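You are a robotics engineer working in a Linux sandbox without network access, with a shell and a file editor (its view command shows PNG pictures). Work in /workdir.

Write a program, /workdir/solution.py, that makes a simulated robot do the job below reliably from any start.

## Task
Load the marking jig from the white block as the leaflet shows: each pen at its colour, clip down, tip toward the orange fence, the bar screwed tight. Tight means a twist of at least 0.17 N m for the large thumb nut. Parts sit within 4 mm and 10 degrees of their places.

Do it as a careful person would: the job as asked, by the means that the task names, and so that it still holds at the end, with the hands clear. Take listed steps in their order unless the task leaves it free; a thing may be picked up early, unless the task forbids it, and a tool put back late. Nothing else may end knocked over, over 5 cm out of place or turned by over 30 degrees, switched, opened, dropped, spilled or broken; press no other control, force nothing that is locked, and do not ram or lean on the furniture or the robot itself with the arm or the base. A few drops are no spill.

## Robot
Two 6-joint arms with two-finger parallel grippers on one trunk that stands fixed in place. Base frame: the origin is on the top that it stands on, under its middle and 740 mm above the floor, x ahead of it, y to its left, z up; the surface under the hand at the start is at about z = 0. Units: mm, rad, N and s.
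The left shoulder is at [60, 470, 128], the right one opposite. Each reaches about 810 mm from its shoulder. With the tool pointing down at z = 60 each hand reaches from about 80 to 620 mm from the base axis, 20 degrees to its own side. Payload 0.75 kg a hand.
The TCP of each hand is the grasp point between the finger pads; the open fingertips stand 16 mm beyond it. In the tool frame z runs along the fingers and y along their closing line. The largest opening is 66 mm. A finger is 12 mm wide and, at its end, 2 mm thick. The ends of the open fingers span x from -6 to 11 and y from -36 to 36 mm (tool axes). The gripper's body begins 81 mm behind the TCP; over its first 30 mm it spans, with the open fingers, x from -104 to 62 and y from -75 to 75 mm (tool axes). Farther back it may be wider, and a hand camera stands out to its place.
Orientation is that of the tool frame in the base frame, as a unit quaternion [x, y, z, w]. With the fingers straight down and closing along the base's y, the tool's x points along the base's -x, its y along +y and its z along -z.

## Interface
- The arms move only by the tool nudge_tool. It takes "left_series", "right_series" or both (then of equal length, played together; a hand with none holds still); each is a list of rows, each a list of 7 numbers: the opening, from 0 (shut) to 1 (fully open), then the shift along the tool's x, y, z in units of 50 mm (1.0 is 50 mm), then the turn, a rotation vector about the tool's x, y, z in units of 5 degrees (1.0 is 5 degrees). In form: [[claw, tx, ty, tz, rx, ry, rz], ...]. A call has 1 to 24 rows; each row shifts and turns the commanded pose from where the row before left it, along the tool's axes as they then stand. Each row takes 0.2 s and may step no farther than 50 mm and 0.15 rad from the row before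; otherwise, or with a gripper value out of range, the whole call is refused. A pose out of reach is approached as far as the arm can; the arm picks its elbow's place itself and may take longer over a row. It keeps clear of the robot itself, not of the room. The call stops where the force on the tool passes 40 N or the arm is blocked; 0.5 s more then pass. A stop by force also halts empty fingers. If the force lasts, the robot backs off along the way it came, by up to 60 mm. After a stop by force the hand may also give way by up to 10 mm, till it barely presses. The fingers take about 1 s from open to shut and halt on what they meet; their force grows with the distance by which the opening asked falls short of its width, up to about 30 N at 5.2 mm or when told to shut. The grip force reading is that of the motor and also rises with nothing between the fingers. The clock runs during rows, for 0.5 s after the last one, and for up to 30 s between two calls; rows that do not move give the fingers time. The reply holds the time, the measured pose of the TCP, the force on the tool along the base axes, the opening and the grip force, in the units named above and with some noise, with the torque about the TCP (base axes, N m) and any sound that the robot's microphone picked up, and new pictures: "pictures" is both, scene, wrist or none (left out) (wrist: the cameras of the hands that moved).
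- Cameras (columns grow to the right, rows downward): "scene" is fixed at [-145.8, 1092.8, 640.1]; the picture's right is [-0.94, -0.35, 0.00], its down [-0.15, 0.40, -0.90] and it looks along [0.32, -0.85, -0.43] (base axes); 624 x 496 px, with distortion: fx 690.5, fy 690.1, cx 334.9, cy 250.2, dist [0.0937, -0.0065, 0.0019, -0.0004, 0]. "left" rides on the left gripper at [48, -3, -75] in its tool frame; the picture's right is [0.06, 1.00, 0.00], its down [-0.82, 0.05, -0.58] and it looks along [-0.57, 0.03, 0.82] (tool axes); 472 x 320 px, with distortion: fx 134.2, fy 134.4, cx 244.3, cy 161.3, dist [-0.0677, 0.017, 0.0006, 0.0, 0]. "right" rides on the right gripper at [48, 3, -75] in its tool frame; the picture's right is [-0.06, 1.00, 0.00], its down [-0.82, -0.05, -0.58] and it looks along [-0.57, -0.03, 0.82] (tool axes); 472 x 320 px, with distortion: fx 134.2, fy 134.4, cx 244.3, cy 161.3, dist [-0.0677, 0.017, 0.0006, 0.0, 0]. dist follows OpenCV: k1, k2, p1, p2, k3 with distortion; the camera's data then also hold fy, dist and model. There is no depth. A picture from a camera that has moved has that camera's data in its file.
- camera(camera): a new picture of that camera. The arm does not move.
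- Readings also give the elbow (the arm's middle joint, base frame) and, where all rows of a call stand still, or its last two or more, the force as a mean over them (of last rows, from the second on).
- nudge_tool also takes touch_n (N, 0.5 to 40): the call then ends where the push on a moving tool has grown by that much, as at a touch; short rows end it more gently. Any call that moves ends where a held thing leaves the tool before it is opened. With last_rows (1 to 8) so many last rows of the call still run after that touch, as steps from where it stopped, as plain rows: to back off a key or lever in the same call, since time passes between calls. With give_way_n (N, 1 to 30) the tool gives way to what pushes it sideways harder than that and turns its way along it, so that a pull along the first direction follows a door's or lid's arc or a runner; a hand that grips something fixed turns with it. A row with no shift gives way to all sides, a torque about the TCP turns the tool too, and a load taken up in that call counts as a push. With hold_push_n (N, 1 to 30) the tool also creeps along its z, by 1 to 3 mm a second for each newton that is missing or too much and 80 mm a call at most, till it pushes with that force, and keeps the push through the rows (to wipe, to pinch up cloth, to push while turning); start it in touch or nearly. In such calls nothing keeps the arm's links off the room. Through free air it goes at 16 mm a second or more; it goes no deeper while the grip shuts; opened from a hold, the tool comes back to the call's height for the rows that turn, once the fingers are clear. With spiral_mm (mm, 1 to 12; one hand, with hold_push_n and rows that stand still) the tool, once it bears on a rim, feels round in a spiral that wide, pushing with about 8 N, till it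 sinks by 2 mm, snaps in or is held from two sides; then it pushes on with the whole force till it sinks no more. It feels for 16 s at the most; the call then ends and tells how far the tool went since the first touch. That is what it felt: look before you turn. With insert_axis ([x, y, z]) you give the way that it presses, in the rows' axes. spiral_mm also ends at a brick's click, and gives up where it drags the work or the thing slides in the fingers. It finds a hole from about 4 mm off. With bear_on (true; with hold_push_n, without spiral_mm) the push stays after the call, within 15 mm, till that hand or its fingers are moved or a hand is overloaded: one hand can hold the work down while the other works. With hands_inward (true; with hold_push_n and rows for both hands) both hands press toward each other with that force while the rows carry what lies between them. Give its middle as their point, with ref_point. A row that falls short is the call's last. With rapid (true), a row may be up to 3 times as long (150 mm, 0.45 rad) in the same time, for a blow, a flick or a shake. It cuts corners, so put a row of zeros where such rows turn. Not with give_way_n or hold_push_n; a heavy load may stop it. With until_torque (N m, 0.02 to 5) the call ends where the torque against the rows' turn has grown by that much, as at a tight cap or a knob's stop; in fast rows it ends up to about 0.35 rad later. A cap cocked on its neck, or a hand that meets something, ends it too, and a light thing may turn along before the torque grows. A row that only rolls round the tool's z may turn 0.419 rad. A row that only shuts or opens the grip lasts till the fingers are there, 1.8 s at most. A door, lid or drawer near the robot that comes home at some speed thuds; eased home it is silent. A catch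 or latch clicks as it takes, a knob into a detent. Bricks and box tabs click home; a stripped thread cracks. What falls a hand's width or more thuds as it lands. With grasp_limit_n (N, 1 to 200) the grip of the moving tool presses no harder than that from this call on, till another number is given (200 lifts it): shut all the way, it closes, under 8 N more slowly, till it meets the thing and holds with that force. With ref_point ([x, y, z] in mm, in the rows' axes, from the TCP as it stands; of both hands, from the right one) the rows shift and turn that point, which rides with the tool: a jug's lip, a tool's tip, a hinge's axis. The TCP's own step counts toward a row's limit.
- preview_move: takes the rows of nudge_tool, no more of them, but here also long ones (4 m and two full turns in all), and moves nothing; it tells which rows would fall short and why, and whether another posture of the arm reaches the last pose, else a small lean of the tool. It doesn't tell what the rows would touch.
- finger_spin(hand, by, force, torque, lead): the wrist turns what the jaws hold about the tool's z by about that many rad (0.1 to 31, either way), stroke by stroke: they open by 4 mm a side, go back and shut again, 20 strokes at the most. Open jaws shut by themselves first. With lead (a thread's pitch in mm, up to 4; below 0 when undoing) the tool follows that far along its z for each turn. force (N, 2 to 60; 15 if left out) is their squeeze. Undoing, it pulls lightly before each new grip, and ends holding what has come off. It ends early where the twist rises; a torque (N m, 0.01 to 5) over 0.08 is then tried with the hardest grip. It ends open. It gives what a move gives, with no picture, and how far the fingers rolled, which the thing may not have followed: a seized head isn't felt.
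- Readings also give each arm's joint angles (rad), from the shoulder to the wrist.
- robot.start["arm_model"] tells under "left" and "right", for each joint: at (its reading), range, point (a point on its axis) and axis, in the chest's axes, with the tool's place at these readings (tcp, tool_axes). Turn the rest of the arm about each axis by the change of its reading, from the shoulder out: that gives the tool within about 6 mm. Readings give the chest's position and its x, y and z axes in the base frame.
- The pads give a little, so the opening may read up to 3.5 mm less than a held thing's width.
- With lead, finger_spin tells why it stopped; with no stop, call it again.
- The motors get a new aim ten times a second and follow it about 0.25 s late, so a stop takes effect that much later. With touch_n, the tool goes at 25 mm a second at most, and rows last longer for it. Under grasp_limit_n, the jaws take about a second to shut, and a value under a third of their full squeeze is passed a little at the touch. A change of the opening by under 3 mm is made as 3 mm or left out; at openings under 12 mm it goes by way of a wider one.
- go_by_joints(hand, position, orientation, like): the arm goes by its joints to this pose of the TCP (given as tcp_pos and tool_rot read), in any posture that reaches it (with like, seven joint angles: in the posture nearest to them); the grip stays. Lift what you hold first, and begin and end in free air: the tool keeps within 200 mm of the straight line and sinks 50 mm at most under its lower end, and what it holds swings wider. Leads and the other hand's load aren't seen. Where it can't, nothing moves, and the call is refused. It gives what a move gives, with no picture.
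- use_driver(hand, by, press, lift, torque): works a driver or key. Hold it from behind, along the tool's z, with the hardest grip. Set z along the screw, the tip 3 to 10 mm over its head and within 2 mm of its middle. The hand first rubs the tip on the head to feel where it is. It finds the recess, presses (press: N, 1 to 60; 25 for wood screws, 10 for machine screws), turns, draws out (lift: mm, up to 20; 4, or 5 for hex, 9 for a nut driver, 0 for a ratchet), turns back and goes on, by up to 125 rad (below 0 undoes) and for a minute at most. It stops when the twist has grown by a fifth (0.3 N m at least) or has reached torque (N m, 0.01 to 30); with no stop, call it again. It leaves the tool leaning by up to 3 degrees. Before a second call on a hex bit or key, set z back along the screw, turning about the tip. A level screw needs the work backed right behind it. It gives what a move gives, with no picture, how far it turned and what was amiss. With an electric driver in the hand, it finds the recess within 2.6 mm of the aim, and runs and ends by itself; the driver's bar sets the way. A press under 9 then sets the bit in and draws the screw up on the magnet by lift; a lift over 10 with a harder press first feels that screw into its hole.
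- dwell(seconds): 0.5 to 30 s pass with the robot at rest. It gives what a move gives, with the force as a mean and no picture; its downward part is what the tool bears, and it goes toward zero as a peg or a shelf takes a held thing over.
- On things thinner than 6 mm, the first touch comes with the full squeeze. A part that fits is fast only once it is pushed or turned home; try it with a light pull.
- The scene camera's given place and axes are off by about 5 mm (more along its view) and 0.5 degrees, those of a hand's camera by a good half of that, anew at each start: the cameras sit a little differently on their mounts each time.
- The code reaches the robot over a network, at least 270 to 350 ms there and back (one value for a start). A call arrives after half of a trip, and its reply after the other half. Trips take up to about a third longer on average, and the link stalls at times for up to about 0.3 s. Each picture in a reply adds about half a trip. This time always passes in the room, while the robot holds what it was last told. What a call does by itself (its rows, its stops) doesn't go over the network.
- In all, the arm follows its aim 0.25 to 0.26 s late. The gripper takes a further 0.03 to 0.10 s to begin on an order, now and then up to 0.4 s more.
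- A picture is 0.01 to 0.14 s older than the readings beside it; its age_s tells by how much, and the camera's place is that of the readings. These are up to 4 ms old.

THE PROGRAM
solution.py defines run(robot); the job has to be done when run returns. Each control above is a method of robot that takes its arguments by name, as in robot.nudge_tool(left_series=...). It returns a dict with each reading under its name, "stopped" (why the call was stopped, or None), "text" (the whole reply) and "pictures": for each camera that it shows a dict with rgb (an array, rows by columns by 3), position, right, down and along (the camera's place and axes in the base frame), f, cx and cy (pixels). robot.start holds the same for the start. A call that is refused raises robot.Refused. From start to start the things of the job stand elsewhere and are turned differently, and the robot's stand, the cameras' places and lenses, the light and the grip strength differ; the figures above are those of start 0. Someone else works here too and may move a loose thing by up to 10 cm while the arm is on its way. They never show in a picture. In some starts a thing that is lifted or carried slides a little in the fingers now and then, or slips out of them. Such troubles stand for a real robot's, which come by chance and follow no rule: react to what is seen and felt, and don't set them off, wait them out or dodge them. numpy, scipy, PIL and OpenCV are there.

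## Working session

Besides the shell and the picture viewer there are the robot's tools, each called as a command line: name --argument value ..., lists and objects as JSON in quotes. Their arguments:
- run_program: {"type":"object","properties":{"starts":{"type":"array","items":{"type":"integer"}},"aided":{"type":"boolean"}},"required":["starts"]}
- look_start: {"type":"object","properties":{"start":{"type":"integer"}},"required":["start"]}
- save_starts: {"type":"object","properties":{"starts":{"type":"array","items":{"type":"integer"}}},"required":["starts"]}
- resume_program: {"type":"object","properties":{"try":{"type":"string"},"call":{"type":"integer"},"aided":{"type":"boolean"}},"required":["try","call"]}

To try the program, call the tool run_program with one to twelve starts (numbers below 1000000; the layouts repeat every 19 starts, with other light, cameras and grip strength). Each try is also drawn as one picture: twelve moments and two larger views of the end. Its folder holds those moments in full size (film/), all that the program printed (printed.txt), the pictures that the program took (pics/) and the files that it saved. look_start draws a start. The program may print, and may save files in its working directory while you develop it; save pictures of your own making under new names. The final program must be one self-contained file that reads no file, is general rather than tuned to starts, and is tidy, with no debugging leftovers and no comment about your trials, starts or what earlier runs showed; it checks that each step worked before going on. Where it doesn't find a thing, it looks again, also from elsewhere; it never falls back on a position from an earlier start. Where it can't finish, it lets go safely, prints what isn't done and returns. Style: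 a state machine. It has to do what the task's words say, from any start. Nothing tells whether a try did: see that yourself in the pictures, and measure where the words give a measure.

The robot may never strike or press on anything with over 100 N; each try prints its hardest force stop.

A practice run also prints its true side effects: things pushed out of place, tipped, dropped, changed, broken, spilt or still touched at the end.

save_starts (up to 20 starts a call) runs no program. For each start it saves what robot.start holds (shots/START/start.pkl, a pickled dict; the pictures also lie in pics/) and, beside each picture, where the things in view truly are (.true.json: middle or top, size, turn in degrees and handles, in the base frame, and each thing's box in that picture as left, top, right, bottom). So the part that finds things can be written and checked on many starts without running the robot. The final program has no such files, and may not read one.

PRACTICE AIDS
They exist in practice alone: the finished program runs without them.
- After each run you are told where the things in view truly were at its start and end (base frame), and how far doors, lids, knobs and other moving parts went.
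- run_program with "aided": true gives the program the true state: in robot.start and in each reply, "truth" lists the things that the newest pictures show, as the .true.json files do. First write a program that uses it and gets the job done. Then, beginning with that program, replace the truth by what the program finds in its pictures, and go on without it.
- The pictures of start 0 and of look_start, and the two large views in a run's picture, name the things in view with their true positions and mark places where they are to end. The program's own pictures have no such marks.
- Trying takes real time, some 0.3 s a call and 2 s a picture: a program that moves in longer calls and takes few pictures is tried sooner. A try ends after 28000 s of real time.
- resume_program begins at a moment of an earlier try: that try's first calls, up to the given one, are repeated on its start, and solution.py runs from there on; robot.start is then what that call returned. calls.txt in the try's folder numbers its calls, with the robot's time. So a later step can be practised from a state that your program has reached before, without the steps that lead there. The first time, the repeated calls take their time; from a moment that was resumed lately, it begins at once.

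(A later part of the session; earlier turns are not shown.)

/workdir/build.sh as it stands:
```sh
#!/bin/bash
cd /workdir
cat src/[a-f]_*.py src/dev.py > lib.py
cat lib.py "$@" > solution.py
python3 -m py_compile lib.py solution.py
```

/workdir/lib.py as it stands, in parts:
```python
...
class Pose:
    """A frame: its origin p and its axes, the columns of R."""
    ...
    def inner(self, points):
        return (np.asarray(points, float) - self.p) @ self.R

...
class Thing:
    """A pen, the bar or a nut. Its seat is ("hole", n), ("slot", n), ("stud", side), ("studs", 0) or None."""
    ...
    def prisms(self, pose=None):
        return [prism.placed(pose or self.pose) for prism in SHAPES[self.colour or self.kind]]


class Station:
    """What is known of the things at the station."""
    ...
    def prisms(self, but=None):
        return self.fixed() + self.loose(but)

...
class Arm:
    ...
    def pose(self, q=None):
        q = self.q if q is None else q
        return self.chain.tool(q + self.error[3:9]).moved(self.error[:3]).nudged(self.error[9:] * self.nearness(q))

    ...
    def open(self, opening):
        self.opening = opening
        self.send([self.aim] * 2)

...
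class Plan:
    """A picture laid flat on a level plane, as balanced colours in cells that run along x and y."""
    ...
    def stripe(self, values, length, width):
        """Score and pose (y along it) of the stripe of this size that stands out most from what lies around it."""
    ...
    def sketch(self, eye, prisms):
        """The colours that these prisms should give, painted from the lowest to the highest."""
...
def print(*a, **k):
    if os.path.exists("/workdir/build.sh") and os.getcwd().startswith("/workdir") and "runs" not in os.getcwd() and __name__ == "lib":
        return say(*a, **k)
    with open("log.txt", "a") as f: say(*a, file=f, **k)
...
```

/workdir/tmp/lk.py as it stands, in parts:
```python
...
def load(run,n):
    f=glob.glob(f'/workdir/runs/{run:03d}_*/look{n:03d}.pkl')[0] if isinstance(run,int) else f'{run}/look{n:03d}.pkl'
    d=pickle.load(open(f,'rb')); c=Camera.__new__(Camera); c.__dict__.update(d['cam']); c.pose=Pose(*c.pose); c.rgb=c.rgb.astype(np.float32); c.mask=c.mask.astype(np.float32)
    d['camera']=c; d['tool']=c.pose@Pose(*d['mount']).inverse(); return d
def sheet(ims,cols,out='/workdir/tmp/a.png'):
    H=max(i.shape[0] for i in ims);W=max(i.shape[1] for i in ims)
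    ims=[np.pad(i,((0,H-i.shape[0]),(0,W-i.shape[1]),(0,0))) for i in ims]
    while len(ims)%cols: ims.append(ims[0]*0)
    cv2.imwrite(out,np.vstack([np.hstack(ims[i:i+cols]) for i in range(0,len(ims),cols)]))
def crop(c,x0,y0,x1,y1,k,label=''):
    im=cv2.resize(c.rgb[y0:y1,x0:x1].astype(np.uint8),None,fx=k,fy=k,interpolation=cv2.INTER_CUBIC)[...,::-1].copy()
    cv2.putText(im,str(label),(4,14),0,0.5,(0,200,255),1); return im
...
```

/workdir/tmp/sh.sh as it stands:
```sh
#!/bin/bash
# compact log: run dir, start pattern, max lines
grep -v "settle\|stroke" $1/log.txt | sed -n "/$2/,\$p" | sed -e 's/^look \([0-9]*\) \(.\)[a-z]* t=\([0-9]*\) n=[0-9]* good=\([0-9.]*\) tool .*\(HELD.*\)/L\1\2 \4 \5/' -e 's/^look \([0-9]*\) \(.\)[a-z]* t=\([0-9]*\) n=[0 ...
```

run_program --starts '[77,78,79,80,81,82]' --aided true

```text
start 77: the program ran to its end; ended at 564 s after 271 calls; force stops 0; side effects: none; picture: runs/025_start77/film.png
truly, at the start (base frame, mm): thick pen middle [301.0, 231.0, 76.0], turned 8.0 degrees; thick pen middle [259.0, 280.0, 76.0], turned -14.0 degrees; thick pen middle [385.0, 230.0, 76.0], turned 20.0 degrees; thick pen middle [385.0, 279.0, 76.0], turned 0.0 degrees; thick pen middle [259.0, 231.0, 76.0], turned -6.0 degrees; thick pen middle [301.0, 279.0, 76.0], turned 12.0 degrees; thick pen middle [427.0, 232.0, 76.0], turned -18.0 degrees; thick pen middle [343.0, 231.0, 76.0], turned 5.0 degrees; thick pen middle [427.0, 278.0, 76.0], turned 16.0 degrees; thick pen middle [343.0, 279.0, 76.0], turned -9.0 degrees; clamp bar middle [460.0, 0.0, 22.0], turned -90.0 degrees; large thumb nut middle [417.0, -150.0, 8.0], turned -87.0 degrees; large thumb nut middle [230.0, -281.0, 8.0], turned 86.0 degrees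; leaflet middle [586.0, 13.0, 133.0], turned -91.0 degrees; ink refill middle [354.0, -386.0, 52.0], turned -90.0 degrees; ink refill middle [304.0, -386.0, 52.0], turned -90.0 degrees
truly, at the end (base frame, mm): thick pen middle [301.0, 231.0, 76.0], turned 8.0 degrees; thick pen middle [259.0, 280.0, 76.0], turned -14.0 degrees; thick pen middle [385.0, 230.0, 76.0], turned 20.0 degrees; thick pen middle [385.0, 279.0, 76.0], turned 0.0 degrees; thick pen middle [259.0, 231.0, 76.0], turned -6.0 degrees; thick pen middle [301.0, 279.0, 76.0], turned 12.0 degrees; thick pen middle [427.0, 232.0, 76.0], turned -18.0 degrees; thick pen middle [343.0, 231.0, 76.0], turned 5.0 degrees; thick pen middle [427.0, 278.0, 76.0], turned 16.0 degrees; thick pen middle [343.0, 279.0, 76.0], turned -9.0 degrees; clamp bar middle [406.0, 5.0, 20.0], turned -90.0 degrees; large thumb nut middle [417.0, -150.0, 8.0], turned -86.0 degrees; large thumb nut middle [230.0, -281.0, 8.0], turned 86.0 degrees; ink refill middle [254.0, -386.0, 52.0], turned -90.0 degrees; ink refill middle [304.0, -386.0, 52.0], turned -90.0 degrees; ink refill middle [354.0, -386.0, 52.0], turned -90.0 degrees
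lay_bar: TEST DROP bar row 3 at [405.   5.  90.] [-0. -0.  1.] w 0.0
the bar has slipped out of the right hand
lift_bar: no grip for the bar
lift_bar: no grip for the bar
survey: nothing new was found on the table
lift_bar: no grip for the bar
lift_bar: no grip for the bar
Not done: slot 1, slot 2, slot 3, slot 4, slot 5, slot 6, slot 7, slot 8, slot 9, slot 10, the bar, the right nut, the left nut

start 78: the program ran to its end; ended at 520 s after 266 calls; force stops 0; side effects: none; picture: runs/025_start78/film.png
truly, at the start (base frame, mm): thick pen middle [301.0, 331.0, 76.0], turned 8.0 degrees; thick pen middle [259.0, 380.0, 76.0], turned -14.0 degrees; thick pen middle [385.0, 330.0, 76.0], turned 20.0 degrees; thick pen middle [385.0, 379.0, 76.0], turned 0.0 degrees; thick pen middle [259.0, 331.0, 76.0], turned -6.0 degrees; thick pen middle [301.0, 379.0, 76.0], turned 12.0 degrees; thick pen middle [427.0, 332.0, 76.0], turned -18.0 degrees; thick pen middle [343.0, 331.0, 76.0], turned 5.0 degrees; thick pen middle [427.0, 378.0, 76.0], turned 16.0 degrees; thick pen middle [343.0, 379.0, 76.0], turned -9.0 degrees; clamp bar middle [460.0, 100.0, 22.0], turned -90.0 degrees; large thumb nut middle [94.0, -58.0, 8.0], turned -146.0 degrees; large thumb nut middle [194.0, 86.0, 8.0], turned -110.0 degrees; pen grip middle [405.0, -345.0, 33.0], turned -70.0 degrees; pen grip middle [355.0, -345.0, 33.0], turned -90.0 degrees; pen grip middle [305.0, -345.0, 33.0], turned -60.0 degrees
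truly, at the end (base frame, mm): thick pen middle [301.0, 331.0, 76.0], turned 8.0 degrees; thick pen middle [259.0, 380.0, 76.0], turned -14.0 degrees; thick pen middle [385.0, 330.0, 76.0], turned 20.0 degrees; thick pen middle [385.0, 379.0, 76.0], turned 0.0 degrees; thick pen middle [259.0, 331.0, 76.0], turned -6.0 degrees; thick pen middle [301.0, 379.0, 76.0], turned 12.0 degrees; thick pen middle [427.0, 332.0, 76.0], turned -18.0 degrees; thick pen middle [343.0, 331.0, 76.0], turned 5.0 degrees; thick pen middle [427.0, 378.0, 76.0], turned 16.0 degrees; thick pen middle [343.0, 379.0, 76.0], turned -9.0 degrees; clamp bar middle [346.0, 101.0, 41.0], turned -90.0 degrees; large thumb nut middle [94.0, -58.0, 8.0], turned -146.0 degrees; large thumb nut middle [194.0, 86.0, 8.0], turned -110.0 degrees; ink refill middle [254.0, -286.0, 52.0], turned -90.0 degrees; ink refill middle [304.0, -286.0, 52.0], turned -90.0 degrees; ink refill middle [354.0, -286.0, 52.0], turned -90.0 degrees
lift_bar: the bar is not where it was seen
lift_bar: the bar is not where it was seen
lay_bar: TEST DROP bar row 4 at [346.   1.  67.] [ 0.01 -0.    1.  ] w 0.0
the bar has slipped out of the left hand
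survey: nothing new was found on the table
lift_bar: the bar is not where it was seen
lift_bar: the bar is not where it was seen
Not done: slot 1, slot 2, slot 3, slot 4, slot 5, slot 6, slot 7, slot 8, slot 9, slot 10, the bar, the right nut, the left nut

start 79: the program ran to its end; ended at 474 s after 240 calls; force stops 0; side effects: none; picture: runs/025_start79/film.png
truly, at the start (base frame, mm): thick pen middle [301.0, 231.0, 76.0], turned 8.0 degrees; thick pen middle [259.0, 280.0, 76.0], turned -14.0 degrees; thick pen middle [385.0, 230.0, 76.0], turned 20.0 degrees; thick pen middle [385.0, 279.0, 76.0], turned 0.0 degrees; thick pen middle [259.0, 231.0, 76.0], turned -6.0 degrees; thick pen middle [301.0, 279.0, 76.0], turned 12.0 degrees; thick pen middle [427.0, 232.0, 76.0], turned -18.0 degrees; thick pen middle [343.0, 231.0, 76.0], turned 5.0 degrees; thick pen middle [427.0, 278.0, 76.0], turned 16.0 degrees; thick pen middle [343.0, 279.0, 76.0], turned -9.0 degrees; clamp bar middle [460.0, 0.0, 22.0], turned -90.0 degrees; large thumb nut middle [310.0, -217.0, 16.0], turned -152.0 degrees; large thumb nut middle [111.0, -116.0, 8.0], turned 168.0 degrees; pen grip middle [405.0, -445.0, 33.0], turned -70.0 degrees; ink refill middle [404.0, -386.0, 52.0], turned -90.0 degrees; pen grip middle [355.0, -445.0, 33.0], turned -90.0 degrees
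truly, at the end (base frame, mm): thick pen middle [301.0, 231.0, 76.0], turned 8.0 degrees; thick pen middle [259.0, 280.0, 76.0], turned -14.0 degrees; thick pen middle [385.0, 230.0, 76.0], turned 20.0 degrees; thick pen middle [385.0, 279.0, 76.0], turned 0.0 degrees; thick pen middle [259.0, 231.0, 76.0], turned -6.0 degrees; thick pen middle [301.0, 279.0, 76.0], turned 12.0 degrees; thick pen middle [427.0, 232.0, 76.0], turned -18.0 degrees; thick pen middle [343.0, 231.0, 76.0], turned 5.0 degrees; thick pen middle [427.0, 278.0, 76.0], turned 16.0 degrees; thick pen middle [343.0, 279.0, 76.0], turned -9.0 degrees; clamp bar middle [347.0, 0.0, 41.0], turned -90.0 degrees; large thumb nut middle [310.0, -217.0, 16.0], turned -152.0 degrees; large thumb nut middle [111.0, -116.0, 8.0], turned 168.0 degrees; pen grip middle [255.0, -445.0, 33.0], turned -80.0 degrees; pen grip middle [305.0, -445.0, 33.0], turned -60.0 degrees; pen grip middle [355.0, -445.0, 33.0], turned -90.0 degrees
lay_bar: the bar does not lie in the fingers as it should
put_bar_aside: TEST DROP bar row 3 at [346.   1.  77.] [0.01 0.   1.  ] w 0.0
the bar has slipped out of the right hand
lift_bar: the bar is not where it was seen
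lift_bar: the bar is not where it was seen
lift_bar: the bar is not where it was seen
lift_bar: the bar is not where it was seen
Not done: slot 1, slot 2, slot 3, slot 4, slot 5, slot 6, slot 7, slot 8, slot 9, slot 10, the bar, the right nut, the left nut

start 80: the program ran to its end; ended at 567 s after 279 calls; force stops 0; side effects: none; picture: runs/025_start80/film.png
truly, at the start (base frame, mm): thick pen middle [301.0, 331.0, 76.0], turned 8.0 degrees; thick pen middle [259.0, 380.0, 76.0], turned -14.0 degrees; thick pen middle [385.0, 330.0, 76.0], turned 20.0 degrees; thick pen middle [385.0, 379.0, 76.0], turned 0.0 degrees; thick pen middle [259.0, 331.0, 76.0], turned -6.0 degrees; thick pen middle [301.0, 379.0, 76.0], turned 12.0 degrees; thick pen middle [427.0, 332.0, 76.0], turned -18.0 degrees; thick pen middle [343.0, 331.0, 76.0], turned 5.0 degrees; thick pen middle [427.0, 378.0, 76.0], turned 16.0 degrees; thick pen middle [343.0, 379.0, 76.0], turned -9.0 degrees; clamp bar middle [453.0, -39.0, 20.0], turned -89.0 degrees; large thumb nut middle [208.0, -156.0, 8.0], turned 30.0 degrees; large thumb nut middle [239.0, -207.0, 8.0], turned 109.0 degrees; pen grip middle [405.0, -345.0, 33.0], turned -70.0 degrees; pen grip middle [355.0, -345.0, 33.0], turned -90.0 degrees; pen grip middle [305.0, -345.0, 33.0], turned -60.0 degrees
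truly, at the end (base frame, mm): thick pen middle [301.0, 331.0, 76.0], turned 8.0 degrees; thick pen middle [259.0, 380.0, 76.0], turned -14.0 degrees; thick pen middle [385.0, 330.0, 76.0], turned 20.0 degrees; thick pen middle [385.0, 379.0, 76.0], turned 0.0 degrees; thick pen middle [259.0, 331.0, 76.0], turned -6.0 degrees; thick pen middle [301.0, 379.0, 76.0], turned 12.0 degrees; thick pen middle [427.0, 332.0, 76.0], turned -18.0 degrees; thick pen middle [343.0, 331.0, 76.0], turned 5.0 degrees; thick pen middle [427.0, 378.0, 76.0], turned 16.0 degrees; thick pen middle [343.0, 379.0, 76.0], turned -9.0 degrees; clamp bar middle [347.0, 100.0, 41.0], turned -90.0 degrees; large thumb nut middle [208.0, -156.0, 8.0], turned 30.0 degrees; large thumb nut middle [239.0, -207.0, 8.0], turned 109.0 degrees; ink refill middle [254.0, -286.0, 52.0], turned -90.0 degrees; ink refill middle [304.0, -286.0, 52.0], turned -90.0 degrees; pen grip middle [255.0, -345.0, 33.0], turned -80.0 degrees
lay_bar: TEST DROP bar row 3 at [347.  -1.  72.] [-0. -0.  1.] w 0.0
the bar has slipped out of the right hand
lift_bar: the bar is not where it was seen
lift_bar: the bar is not where it was seen
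lift_bar: the bar is not where it was seen
lift_bar: the bar is not where it was seen
lift_bar: the bar is not where it was seen
Not done: slot 1, slot 2, slot 3, slot 4, slot 5, slot 6, slot 7, slot 8, slot 9, slot 10, the bar, the right nut, the left nut

start 81: the program ran to its end; ended at 559 s after 290 calls; force stops 0; side effects: none; picture: runs/025_start81/film.png
truly, at the start (base frame, mm): thick pen middle [251.0, 281.0, 76.0], turned 8.0 degrees; thick pen middle [209.0, 330.0, 76.0], turned -14.0 degrees; thick pen middle [335.0, 280.0, 76.0], turned 20.0 degrees; thick pen middle [335.0, 329.0, 76.0], turned 0.0 degrees; thick pen middle [209.0, 281.0, 76.0], turned -6.0 degrees; thick pen middle [251.0, 329.0, 76.0], turned 12.0 degrees; thick pen middle [377.0, 282.0, 76.0], turned -18.0 degrees; thick pen middle [293.0, 281.0, 76.0], turned 5.0 degrees; thick pen middle [377.0, 328.0, 76.0], turned 16.0 degrees; thick pen middle [293.0, 329.0, 76.0], turned -9.0 degrees; clamp bar middle [375.0, 67.0, 20.0], turned -81.0 degrees; large thumb nut middle [402.0, -142.0, 8.0], turned -86.0 degrees; large thumb nut middle [107.0, 81.0, 8.0], turned -75.0 degrees; pen grip middle [355.0, -395.0, 33.0], turned -70.0 degrees; ink refill middle [354.0, -336.0, 52.0], turned -90.0 degrees; pen grip middle [305.0, -395.0, 33.0], turned -90.0 degrees
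truly, at the end (base frame, mm): thick pen middle [251.0, 281.0, 76.0], turned 8.0 degrees; thick pen middle [209.0, 330.0, 76.0], turned -14.0 degrees; thick pen middle [335.0, 280.0, 76.0], turned 20.0 degrees; thick pen middle [335.0, 329.0, 76.0], turned 0.0 degrees; thick pen middle [209.0, 281.0, 76.0], turned -6.0 degrees; thick pen middle [251.0, 329.0, 76.0], turned 12.0 degrees; thick pen middle [377.0, 282.0, 76.0], turned -18.0 degrees; thick pen middle [293.0, 281.0, 76.0], turned 5.0 degrees; thick pen middle [377.0, 328.0, 76.0], turned 16.0 degrees; thick pen middle [293.0, 329.0, 76.0], turned -9.0 degrees; clamp bar middle [297.0, 50.0, 41.0], turned -90.0 degrees; large thumb nut middle [402.0, -142.0, 8.0], turned -86.0 degrees; large thumb nut middle [107.0, 81.0, 8.0], turned -75.0 degrees; ink refill middle [204.0, -336.0, 52.0], turned -90.0 degrees; pen grip middle [205.0, -395.0, 33.0], turned -80.0 degrees; pen grip middle [255.0, -395.0, 33.0], turned -60.0 degrees
lift_bar: the bar is not where it was seen
lay_bar: TEST DROP bar row 1 at [347.   1.  76.] [-0.01 -0.01  1.  ] w 0.0
the bar has slipped out of the right hand
lift_bar: the bar is not where it was seen
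lift_bar: the bar is not where it was seen
lift_bar: the bar is not where it was seen
lift_bar: the bar is not where it was seen
Not done: slot 1, slot 2, slot 3, slot 4, slot 5, slot 6, slot 7, slot 8, slot 9, slot 10, the bar, the right nut, the left nut

start 82: the program ran to its end; ended at 1011 s after 496 calls; force stops 0; side effects: none; picture: runs/025_start82/film.png
truly, at the start (base frame, mm): thick pen middle [301.0, 231.0, 76.0], turned 8.0 degrees; thick pen middle [259.0, 280.0, 76.0], turned -14.0 degrees; thick pen middle [385.0, 230.0, 76.0], turned 20.0 degrees; thick pen middle [385.0, 279.0, 76.0], turned 0.0 degrees; thick pen middle [259.0, 231.0, 76.0], turned -6.0 degrees; thick pen middle [301.0, 279.0, 76.0], turned 12.0 degrees; thick pen middle [427.0, 232.0, 76.0], turned -18.0 degrees; thick pen middle [343.0, 231.0, 76.0], turned 5.0 degrees; thick pen middle [427.0, 278.0, 76.0], turned 16.0 degrees; thick pen middle [343.0, 279.0, 76.0], turned -9.0 degrees; clamp bar middle [467.0, -4.0, 22.0], turned -89.0 degrees; large thumb nut middle [152.0, -278.0, 8.0], turned 91.0 degrees; large thumb nut middle [241.0, -184.0, 8.0], turned -145.0 degrees; pen grip middle [405.0, -445.0, 33.0], turned -70.0 degrees; ink refill middle [404.0, -386.0, 52.0], turned -90.0 degrees; pen grip middle [355.0, -445.0, 33.0], turned -90.0 degrees
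truly, at the end (base frame, mm): thick pen middle [301.0, 231.0, 76.0], turned 8.0 degrees; thick pen middle [259.0, 280.0, 76.0], turned -14.0 degrees; thick pen middle [385.0, 230.0, 76.0], turned 20.0 degrees; thick pen middle [385.0, 279.0, 76.0], turned 0.0 degrees; thick pen middle [259.0, 231.0, 76.0], turned -6.0 degrees; thick pen middle [301.0, 279.0, 76.0], turned 12.0 degrees; thick pen middle [427.0, 232.0, 76.0], turned -18.0 degrees; thick pen middle [343.0, 231.0, 76.0], turned 5.0 degrees; thick pen middle [427.0, 278.0, 76.0], turned 16.0 degrees; thick pen middle [343.0, 279.0, 76.0], turned -9.0 degrees; clamp bar middle [346.0, -1.0, 41.0], turned -90.0 degrees; large thumb nut middle [347.0, 147.0, 55.0], turned 80.0 degrees; large thumb nut middle [347.0, -147.0, 55.0], turned -106.0 degrees; ink refill middle [254.0, -386.0, 52.0], turned -90.0 degrees; ink refill middle [304.0, -386.0, 52.0], turned -90.0 degrees; ink refill middle [354.0, -386.0, 52.0], turned -90.0 degrees
lift_bar: TEST DROP bar row 5 at [467.  -3.  55.] [-0. -0.  1.] w 0.0
the bar has slipped out of the right hand
lift_nut: TEST DROP nut row 4 at [ 152. -279.   35.] [-0.  0.  1.] w 0.0
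the nut has slipped out of the right hand
hand_nut_over: TEST DROP nut row 9 at [ 164. -213.   72.] [ 0. -0.  1.] w 0.0
the nut has slipped out of the right hand
the nut has slipped out of the left hand
The jig is loaded.
```

```bash
cd /workdir; for s in 78 81; do tmp/sh.sh runs/025_start$s "== survey" 75; echo ------; done; tmp/sh.sh runs/025_start79 "== lay_bar" 40; echo -----;  tmp/sh.sh runs/025_start77 "TEST" 25; echo ----; grep -B22 -A3 "slipped out of the left" runs/025_start82/log.txt | cut -c1-140
```

```text
== survey t 43.9 |L7r 0.70| bar [460.38 0.43 21.09] 112 0.79|L8r 0.67|L9l 0.81|L10l 0.81| survey [('bar', array([460., 0., 21.])), ('nut', array([196., -15., 8.])), ('nut', array([ 95., -157., 8.]))] [510.49 55.44 0.02]
== check_pens t 74.4 
== lift_bar t 74.4 |L11l 0.74| bar [244. -30.5 17.6] 6 0.0|lift_bar: the bar is not where it was seen
== recover t 78.8 
== survey t 90.8 |L12r 0.74| bar [460.7 -0.01 21.14] 112 0.74|L13r 0.66|L14l 0.79|L15l 0.88| survey [('nut', array([196., -15., 8.])), ('nut', array([ 95., -157., 8.])), ('bar', array([461., -0., 21.]))] [511.28 56.34 -3.63]
== lift_bar t 114.1 |L16l 0.74| bar [244. -27.5 17.6] 6 0.0|lift_bar: the bar is not where it was seen
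== recover t 120.5 
== survey t 132.4 |L17r 0.87|L18r 0.69|L19l 0.78| bar [460.57 -0.22 21.36] 81 0.96|L20l 0.78| survey [('nut', array([196., -15., 8.])), ('nut', array([ 95., -157., 8.])), ('bar', array([461., -0., 21.]))] [510.1 58.85 0.05]
== lift_bar t 159.4 |L21l 0.76| bar [460.45 0.31 21.51] 122 1.0|L22l 0.93| bar [460.07 0.15 22.1 ] 140 0.91| bar shift -1.0| bar [460.07 0.02 22.18] 139 0.91| bar plan left (np.float64(-1.0), 0, 0.5235987755982988, 0.0) 36|L23l 0.77| bar [460.14 -0.18 22.07] 159 0.97
== lay_bar t 190.8 |L24l 0.86 HELD bar [-0.3 0.47 -0.25] tilt 1 yaw -90.0|L25l 0.76 HELD bar [-1.31 0.51 1.06] tilt 1 yaw -90.0| watch [-0.12 -0. 0.1 0.3 -0.01 0.05] 1.0 at [344.37 0.18 69.43]|L26r 0.44| watch 1.5 [-1.93 0.97 0.49 -0.31 -0.13 -0.98] 0.18 at [342.45 1.15 69.92]|lay_bar: TEST DROP bar row 4 at [346. 1. 67.] [ 0.01 -0. 1. ] w 0.0
== recover t 207.4 |the bar has slipped out of the left hand
== survey t 222.0 |L27r 0.72|L28r 0.66|L29l 0.75|L30l 0.66| survey [('nut', array([196., -15., 8.])), ('nut', array([ 95., -157., 8.]))] [510.1 58.85 0.05]|survey: nothing new was found on the table
== recover t 248.6 
== survey t 259.9 |L31r 0.74|L32r 0.67|L33l 0.69|L34l 0.65| bar [343.15 0.53 40. ] 20 0.75| survey [('nut', array([196., -15., 8.])), ('nut', array([ 95., -157., 8.])), ('bar', array([346., -10., 20.]))] [511.75 56.83 -3.67]
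== lift_bar t 285.7 |L35l 0.68| bar [346.4 -6.79 39.86] 36 0.69|L36r 0.57| bar [346.44 -6.75 39.78] 19 0.21| bar shift 7.0| bar [346.91 0.64 39.76] 9 1.0|lift_bar: the bar is not where it was seen
== recover t 301.4 |
------
== survey t 43.2 |L7r 0.90|L8r 0.85| bar [259.82 -11.61 17.46] 32 0.47|L9l 0.80|L10l 0.84| survey [('nut', array([ 453., -192., 8.])), ('bar', array([256., -10., 20.])), ('nut', array([157., 30., 8.]))] [483.41 -15.57 0.02]
== lift_bar t 75.4 |L11l 0.89| bar [259. -2.11 17.56] 42 0.33|lift_bar: the bar is not where it was seen
== recover t 80.2 
== survey t 91.5 |L12r 0.90| bar [426.45 16.62 14.76] 112 0.85|L13r 0.85|L14l 0.80|L15l 0.88| survey [('nut', array([ 453., -192., 8.])), ('nut', array([157., 30., 8.])), ('bar', array([426., 17., 15.]))] [483.48 -12.81 0.29]
== check_pens t 115.5 
== lift_bar t 115.5 |L16l 0.79| bar [425.58 17.42 14.79] 166 0.64|L17l 0.81| bar [425.07 19.27 15.13] 174 0.76| bar shift 1.5| bar [425.05 19.6 14.77] 176 0.74| bar plan right (np.float64(1.0), 0, 0.5235987755982988, 0.0) 36|L18r 0.65| bar [425.33 19.3 15.34] 145 0.7
== lay_bar t 155.3 |L19r 0.91 HELD bar [ 1.07 -0.37 -6.76] tilt 2 yaw -90.0|L20r 0.91 HELD bar [ 0.35 -1.22 -5.36] tilt 2 yaw -90.0| watch [-0.03 0. 0.17 -0.35 -0. -0.15] 1.0 at [345.56 -0.68 67.89]|L21l 0.44| watch -2.0 [ 0.27 -0.2 0.05 -0.01 0.03 -0.14] 0.5 at [345.82 -0.88 67.94]|lay_bar: TEST DROP bar row 1 at [347. 1. 76.] [-0.01 -0.01 1. ] w 0.0
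== recover t 171.2 |the bar has slipped out of the right hand
== survey t 185.6 |L22r 0.65| bar [374.15 -12.89 29.15] 24 0.29|L23r 0.82|L24l 0.72|L25l 0.69| survey [('nut', array([ 453., -192., 8.])), ('nut', array([157., 30., 8.])), ('bar', array([370., -10., 20.]))] [482.61 -6.03 1.14]
== lift_bar t 210.0 |L26l 0.57| bar [372.78 6.75 18.79] 30 0.23|lift_bar: the bar is not where it was seen
== recover t 216.3 
== survey t 227.4 |L27r 0.75|L28r 0.77|L29l 0.73| bar [259.29 0.14 17.46] 33 0.39|L30l 0.62| survey [('nut', array([ 453., -192., 8.])), ('nut', array([157., 30., 8.])), ('bar', array([256., -4., 20.]))] [482.61 -6.03 1.14]
== lift_bar t 253.4 |L31l 0.80| bar [347.54 -0.36 40.18] 64 1.0|L32l 0.46| bar [347. 0.73 39.98] 11 1.0| bar shift 2.0| bar [347.12 1.03 39.77] 11 1.0|lift_bar: the bar is not where it was seen
== recover t 263.8 
== survey t 274.2 |L33r 0.59| bar [349.45 1.75 39.82] 19 0.74|L34r 0.83|L35l 0.72|L36l 0.73| survey [('nut', array([ 453., -192., 8.])), ('nut', array([157., 30., 8.])), ('bar', array([346., 2., 20.]))] [483.47 -10.19 0.53]
== lift_bar t 297.9 |
------
== lay_bar t 114.4 |L14r 0.90 HELD bar [ 0.87 -0.2 -0.77] tilt 1 yaw -90.0|L15r 0.92 HELD bar [-0.95 -1.22 1.68] tilt 1 yaw -90.0| watch [0. 0. 0. 0. 0. 0.] 0.0 at [346.46 0.17 67.67]|L16l 0.41|lay_bar: the bar does not lie in the fingers as it should
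== recover t 123.9 
== put_bar_aside t 129.1 |put_bar_aside: TEST DROP bar row 3 at [346. 1. 77.] [0.01 0. 1. ] w 0.0
== recover t 137.2 |the bar has slipped out of the right hand
== survey t 147.6 |L17r 0.62| bar [374.17 -13.16 29.25] 29 0.17|L18r 0.85|L19l 0.69|L20l 0.58| survey [('nut', array([ 309., -218., 8.])), ('nut', array([ 114., -116., 8.])), ('bar', array([370., -10., 20.]))] [493.08 73.84 0.1 ]
== lift_bar t 172.8 |L21l 0.57| bar [375.7 -8.62 18.98] 11 0.55|lift_bar: the bar is not where it was seen
== recover t 177.6 
== survey t 189.4 |L22r 0.75|L23r 0.79|L24l 0.69|L25l 0.59| bar [350.05 -0.14 39.98] 19 0.58| survey [('nut', array([ 309., -218., 8.])), ('nut', array([ 114., -116., 8.])), ('bar', array([343., -0., 20.]))] [494.94 75.77 -3.94]
== lift_bar t 215.0 |L26l 0.71| bar [345.57 0.62 39.83] 16 1.0|lift_bar: the bar is not where it was seen
== recover t 222.0 
== survey t 233.9 |L27r 0.62| bar [343.7 22.93 37.97] 27 0.48|L28r 0.82|L29l 0.71|
-----
lay_bar: TEST DROP bar row 3 at [405. 5. 90.] [-0. -0. 1.] w 0.0
== recover t 117.8 |the bar has slipped out of the right hand
== survey t 128.3 |L14r 0.85| bar [424.19 -1.04 13.98] 102 0.29|L15r 0.87|L16l 0.84|L17l 0.81| survey [('nut', array([ 417., -149., 8.])), ('nut', array([ 232., -280., 8.])), ('bar', array([406., 6., 20.]))] [484.2 12.29 -3.85]
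== check_pens t 153.4 
== lift_bar t 153.4 |L18l 0.85| bar [407.02 10.28 14.21] 103 0.86|L19l 0.79| bar [406.84 9.73 13.63] 81 0.78| bar shift -4.5| bar [406.82 6.47 13.95] 80 0.91|lift_bar: no grip for the bar
== recover t 165.0 
== survey t 181.3 |L20r 0.85| bar [406.71 4.64 13.77] 71 0.75|L21r 0.85|L22l 0.85|
----
   nut shift [-0.1   0.29  0.  ]
      settle [ 1.  -1.5  1.9] -> [ 0.4  2.4 -2.6] [ 0.3 -0.1 -0.3]
      settle [ 0.4  2.4 -2.6] -> [-1.   2.2 -4.5] [ 0.4  0.3 -0.4]
      settle [-1.   2.2 -4.5] -> [2.2 0.6 2.6] [-0.4  0.3 -0. ]
      settle [2.2 0.6 2.6] -> [ 2.  -2.1  2. ] [-1.2  0.  -0.4]
      settle [ 2.  -2.1  2. ] -> [-1.   2.8 -4.2] [ 0.   0.2 -0.3]
      settle [-1.   2.8 -4.2] -> [-0.3  1.3 -0.8] [-0.2  0.  -0.1]
look 70 left t=746 n=67 good=0.96 tool [ 0.7  0.2 -0.4] [0.  0.1 0. ] 
== hand_nut_over t 749.5 calls 375 cpu 75 
   handover [135.  -40.    7.5] [0. 0. 1.] [-0.15  0.09 -0.98]
look 71 left t=756 n=423 good=0.89 tool [ 0.4 -0.4 -0.2] [-0.  -0.1  0. ] HELD nut [-0.76 -0.35  0.36] tilt 5 yaw 109.0
== lift_nut t 763.2 calls 381 cpu 77 
look 72 right t=773 n=608 good=0.76 tool [-0.1  0.1  0.4] [ 0.2  0.1 -0.1] 
   nut plan [135.59 -40.58   7.5 ] [0. 0. 1.] left True [ 0.  0. -1.] [-1.  0.  0.] 44
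look 73 left t=785 n=364 good=0.73 tool [ 0.3 -0.2 -0.5] [-0.1 -0.1  0.1] 
   nut shift [-0.12 -0.05  0.  ]
      settle [ 0.8 -1.3  1.6] -> [-0.4 -0.7  2.3] [-0.  0. -0.]
look 74 left t=793 n=196 good=0.76 tool [-0.1 -0.  -0.6] [ 0.  -0.2 -0. ] 
   nut shift [-0.3   0.85  0.  ]
   rim 1.0
lift_nut: TEST DROP nut row 7 at [136. -40.  56.] [-0. -0.  1.] w 0.0
== recover t 798.7 calls 398 cpu 81 
the nut has slipped out of the left hand
== lift_nut t 808.9 calls 403 cpu 81 
== survey t 808.9 calls 403 cpu 81 
look 75 right t=814 n=215 good=0.86 tool [-0.6 -0.7  0.4] [-0.4 -0.   0. ] 
```

```bash
cd /workdir; cat > tmp/t10.py <<'E'
import sys; sys.path.insert(0,'/workdir'); sys.path.insert(0,'/workdir/tmp')
from lk import *
ims=[]
for s,n in ((78,11),(81,8),(81,11),(78,27),(78,35),(78,36),(79,15),(77,18),(77,19)):
    d=load(f"runs/025_start{s}",n); ims.append(crop(d['camera'],0,0,472,260,1,f"{s} {n}"))
sheet(ims,3)
E
python3 tmp/t10.py
```

```text
(no output)
```

View /workdir/tmp/a.png

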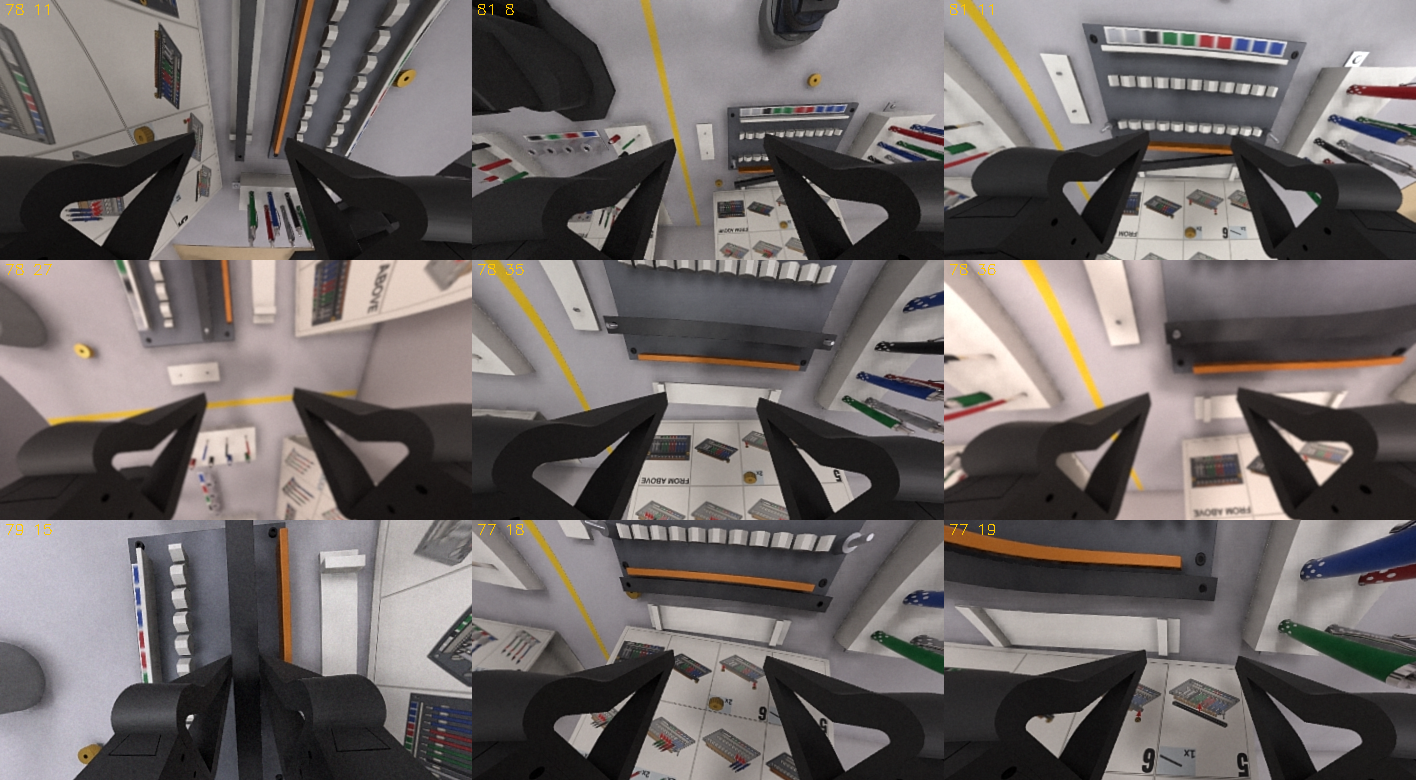

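```bash
cd /workdir; cat > tmp/t11.py <<'E'
import sys; sys.path.insert(0,'/workdir'); sys.path.insert(0,'/workdir/tmp')
from lk import *
import lib; lib.print=lambda *a,**k:None
def station_of(d):
    st=Station(); st.strip=d['strip']; st.things=[Thing(k,Pose(p,R),c,s) for k,p,R,c,s in d['things'] if k!='bar']; return st
def rough2(camera, prisms, z, cap):
    plan = Plan(camera, z, (130, 560), (-440, 330), 3.0)
    known = cv2.erode(plan.sketch(camera.pose.p, prisms).max(-1), np.ones((3, 3))) < 0.65
    dark = np.clip((0.52 - plan.colours.max(-1)) / 0.15, 0, np.where(known, cap, 1))
    return plan.stripe(dark, 320, 20)
def sections(run,state):
    out=[];cur=None
    for l in open(run+"/log.txt"):
        if l.startswith("=="): cur=[] if l.split()[1]==state else None; out+= [cur] if cur is not None else []
        elif l.startswith("look") and cur is not None: cur.append(int(l.split()[1]))
    return out
def truebar(ds):
    for d in ds:
        for t in d['truth']:
            if 'bar' in t['name']: return t
if __name__=='__main__':
  for run in sorted(glob.glob("runs/025_*")+glob.glob("runs/02[01]_*")):
    for sec in sections(run,'survey')[:3]:
        ds=[load(run,n) for n in sec]; t=truebar(ds)
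        if not t: continue
        res=[]
        for d in ds:
            s,p=rough2(d['camera'],station_of(d).prisms(),20,0.35)
            e=p.inner(t['centre']); res.append(f"{s:.2f}({e[0]:.0f},{e[1]:.0f})")
        print(run[5:],t['centre'],*res)
E
python3 tmp/t11.py
```

```text
020_start57 [453.  -5.  22.] 0.90(-1,-4) 0.37(-6,-1) 0.55(-5,-2) 0.63(-1,-4)
020_start58 [460.   0.  22.] 0.84(-3,-2) 0.39(-3,0) 0.62(-3,-2) 0.92(-3,4)
020_start59 [460.   0.  22.] 0.88(0,-2) 0.39(-3,0) 0.64(-6,-2) 0.57(0,-2)
020_start61 [ 453. -139.   20.] 0.94(-1,-6) 0.78(2,-5) 0.27(71,-130) 0.16(-1,2)
020_start62 [425.  17.  20.] 0.84(0,-0) 0.31(0,-0) 0.52(1,-3) 0.83(0,3)
020_start63 [467.  -4.  22.] 0.84(-2,-4) 0.45(-5,-0) 0.57(-3,-2) 0.58(1,-4)
020_start65 [428.  17.  15.] 0.87(2,6) 0.36(315,501) 0.63(5,-0) 0.55(-1,3)
020_start67 [ 495. -114.    6.] 0.57(5,-2) 0.73(14,-2) 0.45(14,-2) 0.26(5,-2)
020_start69 [ 479. -112.   22.] 0.97(-2,-0) 0.65(-3,1) 0.31(-12,-1) 0.26(-2,-0)
020_start71 [460.   0.  22.] 0.89(-3,-2) 0.42(-3,-2) 0.52(-6,-2) 0.56(0,-2)
020_start71 [346.   1.  41.] 0.57(3,-32) 0.25(288,495) 0.30(-10,-5) 0.30(3,-10)
020_start72 [448.  48.  22.] 0.86(1,-7) 0.26(394,520) 0.68(-2,-4) 0.94(1,-1)
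020_start73 [441. -26.  15.] 0.80(1,-3) 0.41(7,3) 0.54(5,-0) 0.87(1,-3)
021_start59 [460.   0.  22.] 0.87(0,-2) 0.38(-3,0) 0.63(-6,-2) 0.58(0,-2)
021_start62 [425.  17.  20.] 0.83(0,-0) 0.30(-7,-0) 0.52(1,-3) 0.83(0,3)
021_start63 [467.  -4.  22.] 0.82(-2,-4) 0.45(-5,-0) 0.57(-3,-2) 0.57(1,-4)
021_start65 [428.  17.  15.] 0.87(2,6) 0.36(315,501) 0.64(5,-0) 0.54(-1,3)
021_start67 [ 495. -114.    6.] 0.57(5,-2) 0.73(14,-2) 0.44(14,-2) 0.26(5,-2)
021_start69 [ 479. -112.   22.] 0.97(-2,-0) 0.65(-6,1) 0.30(-12,-1) 0.25(-2,-0)
021_start72 [448.  48.  22.] 0.86(1,-4) 0.26(394,520) 0.69(-2,-1) 0.93(1,-1)
021_start76 [453.  -5.  22.] 0.99(-1,-4) 0.39(-4,-2) 0.58(-4,-2) 0.59(-1,-2)
025_start77 [460.   0.  22.] 0.24(0,0) 0.40(-7,-1) 0.60(-6,-2) 0.92(0,4)
025_start77 [406.   5.  20.] 0.71(-4,-3) 0.28(21,2) 0.32(-10,-3) 0.42(0,-4)
025_start77 [406.   5.  20.] 0.77(0,-4) 0.25(347,487) 0.55(-9,-4) 0.61(0,-4)
025_start78 [460.   0.  22.] 0.86(0,-2) 0.49(0,-2) 0.66(-3,-2) 0.58(0,-2)
025_start78 [460.   0.  22.] 0.90(0,-2) 0.61(-3,-2) 0.61(-4,-1) 0.98(0,0)
025_start78 [460.   0.  22.] 0.10(0,0) 0.39(-5,-2) 0.78(-3,-2) 0.69(0,-6)
025_start79 [460.   0.  22.] 0.28(0,0) 0.39(-7,-1) 0.58(-3,-2) 0.95(0,4)
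025_start79 [347.   0.  41.] 0.45(4,-2) 0.25(288,494) 0.35(-35,10) 0.32(1,-8)
025_start79 [347.   0.  41.] 0.14(4,4) 0.27(274,494) 0.18(-35,0) 0.50(1,28)
025_start80 [ 453. -139.   20.] 0.96(-1,-6) 0.76(2,-5) 0.27(71,-132) 0.21(14,-504)
025_start80 [347.   0.  41.] 0.52(-2,-30) 0.34(-38,-24) 0.35(-38,16) 0.53(1,28)
025_start80 [347.   0.  41.] 0.06(229,274) 0.11(91,34) 0.38(-38,12) 0.41(4,-14)
025_start81 [425.  17.  20.] 0.21(0,-0) 0.31(-7,-0) 0.56(-2,-27) 0.85(0,3)
025_start81 [425.  17.  20.] 0.87(0,-0) 0.39(-1,3) 0.50(-3,-30) 0.84(0,3)
025_start81 [347.   0.  41.] 0.49(4,0) 0.18(-349,459) 0.35(-38,10) 0.40(4,-14)
025_start82 [467.  -4.  22.] 0.87(-2,-4) 0.47(-5,-0) 0.61(-5,-4) 0.94(-2,2)
025_start82 [465.  -5.  22.] 0.91(1,-3) 0.59(-4,2) 0.56(-4,-1) 0.49(-2,-3)
025_start82 [346.  -1.  41.] 0.44(3,-30) 0.25(287,493) 0.32(-40,-4) 0.42(0,8)
```

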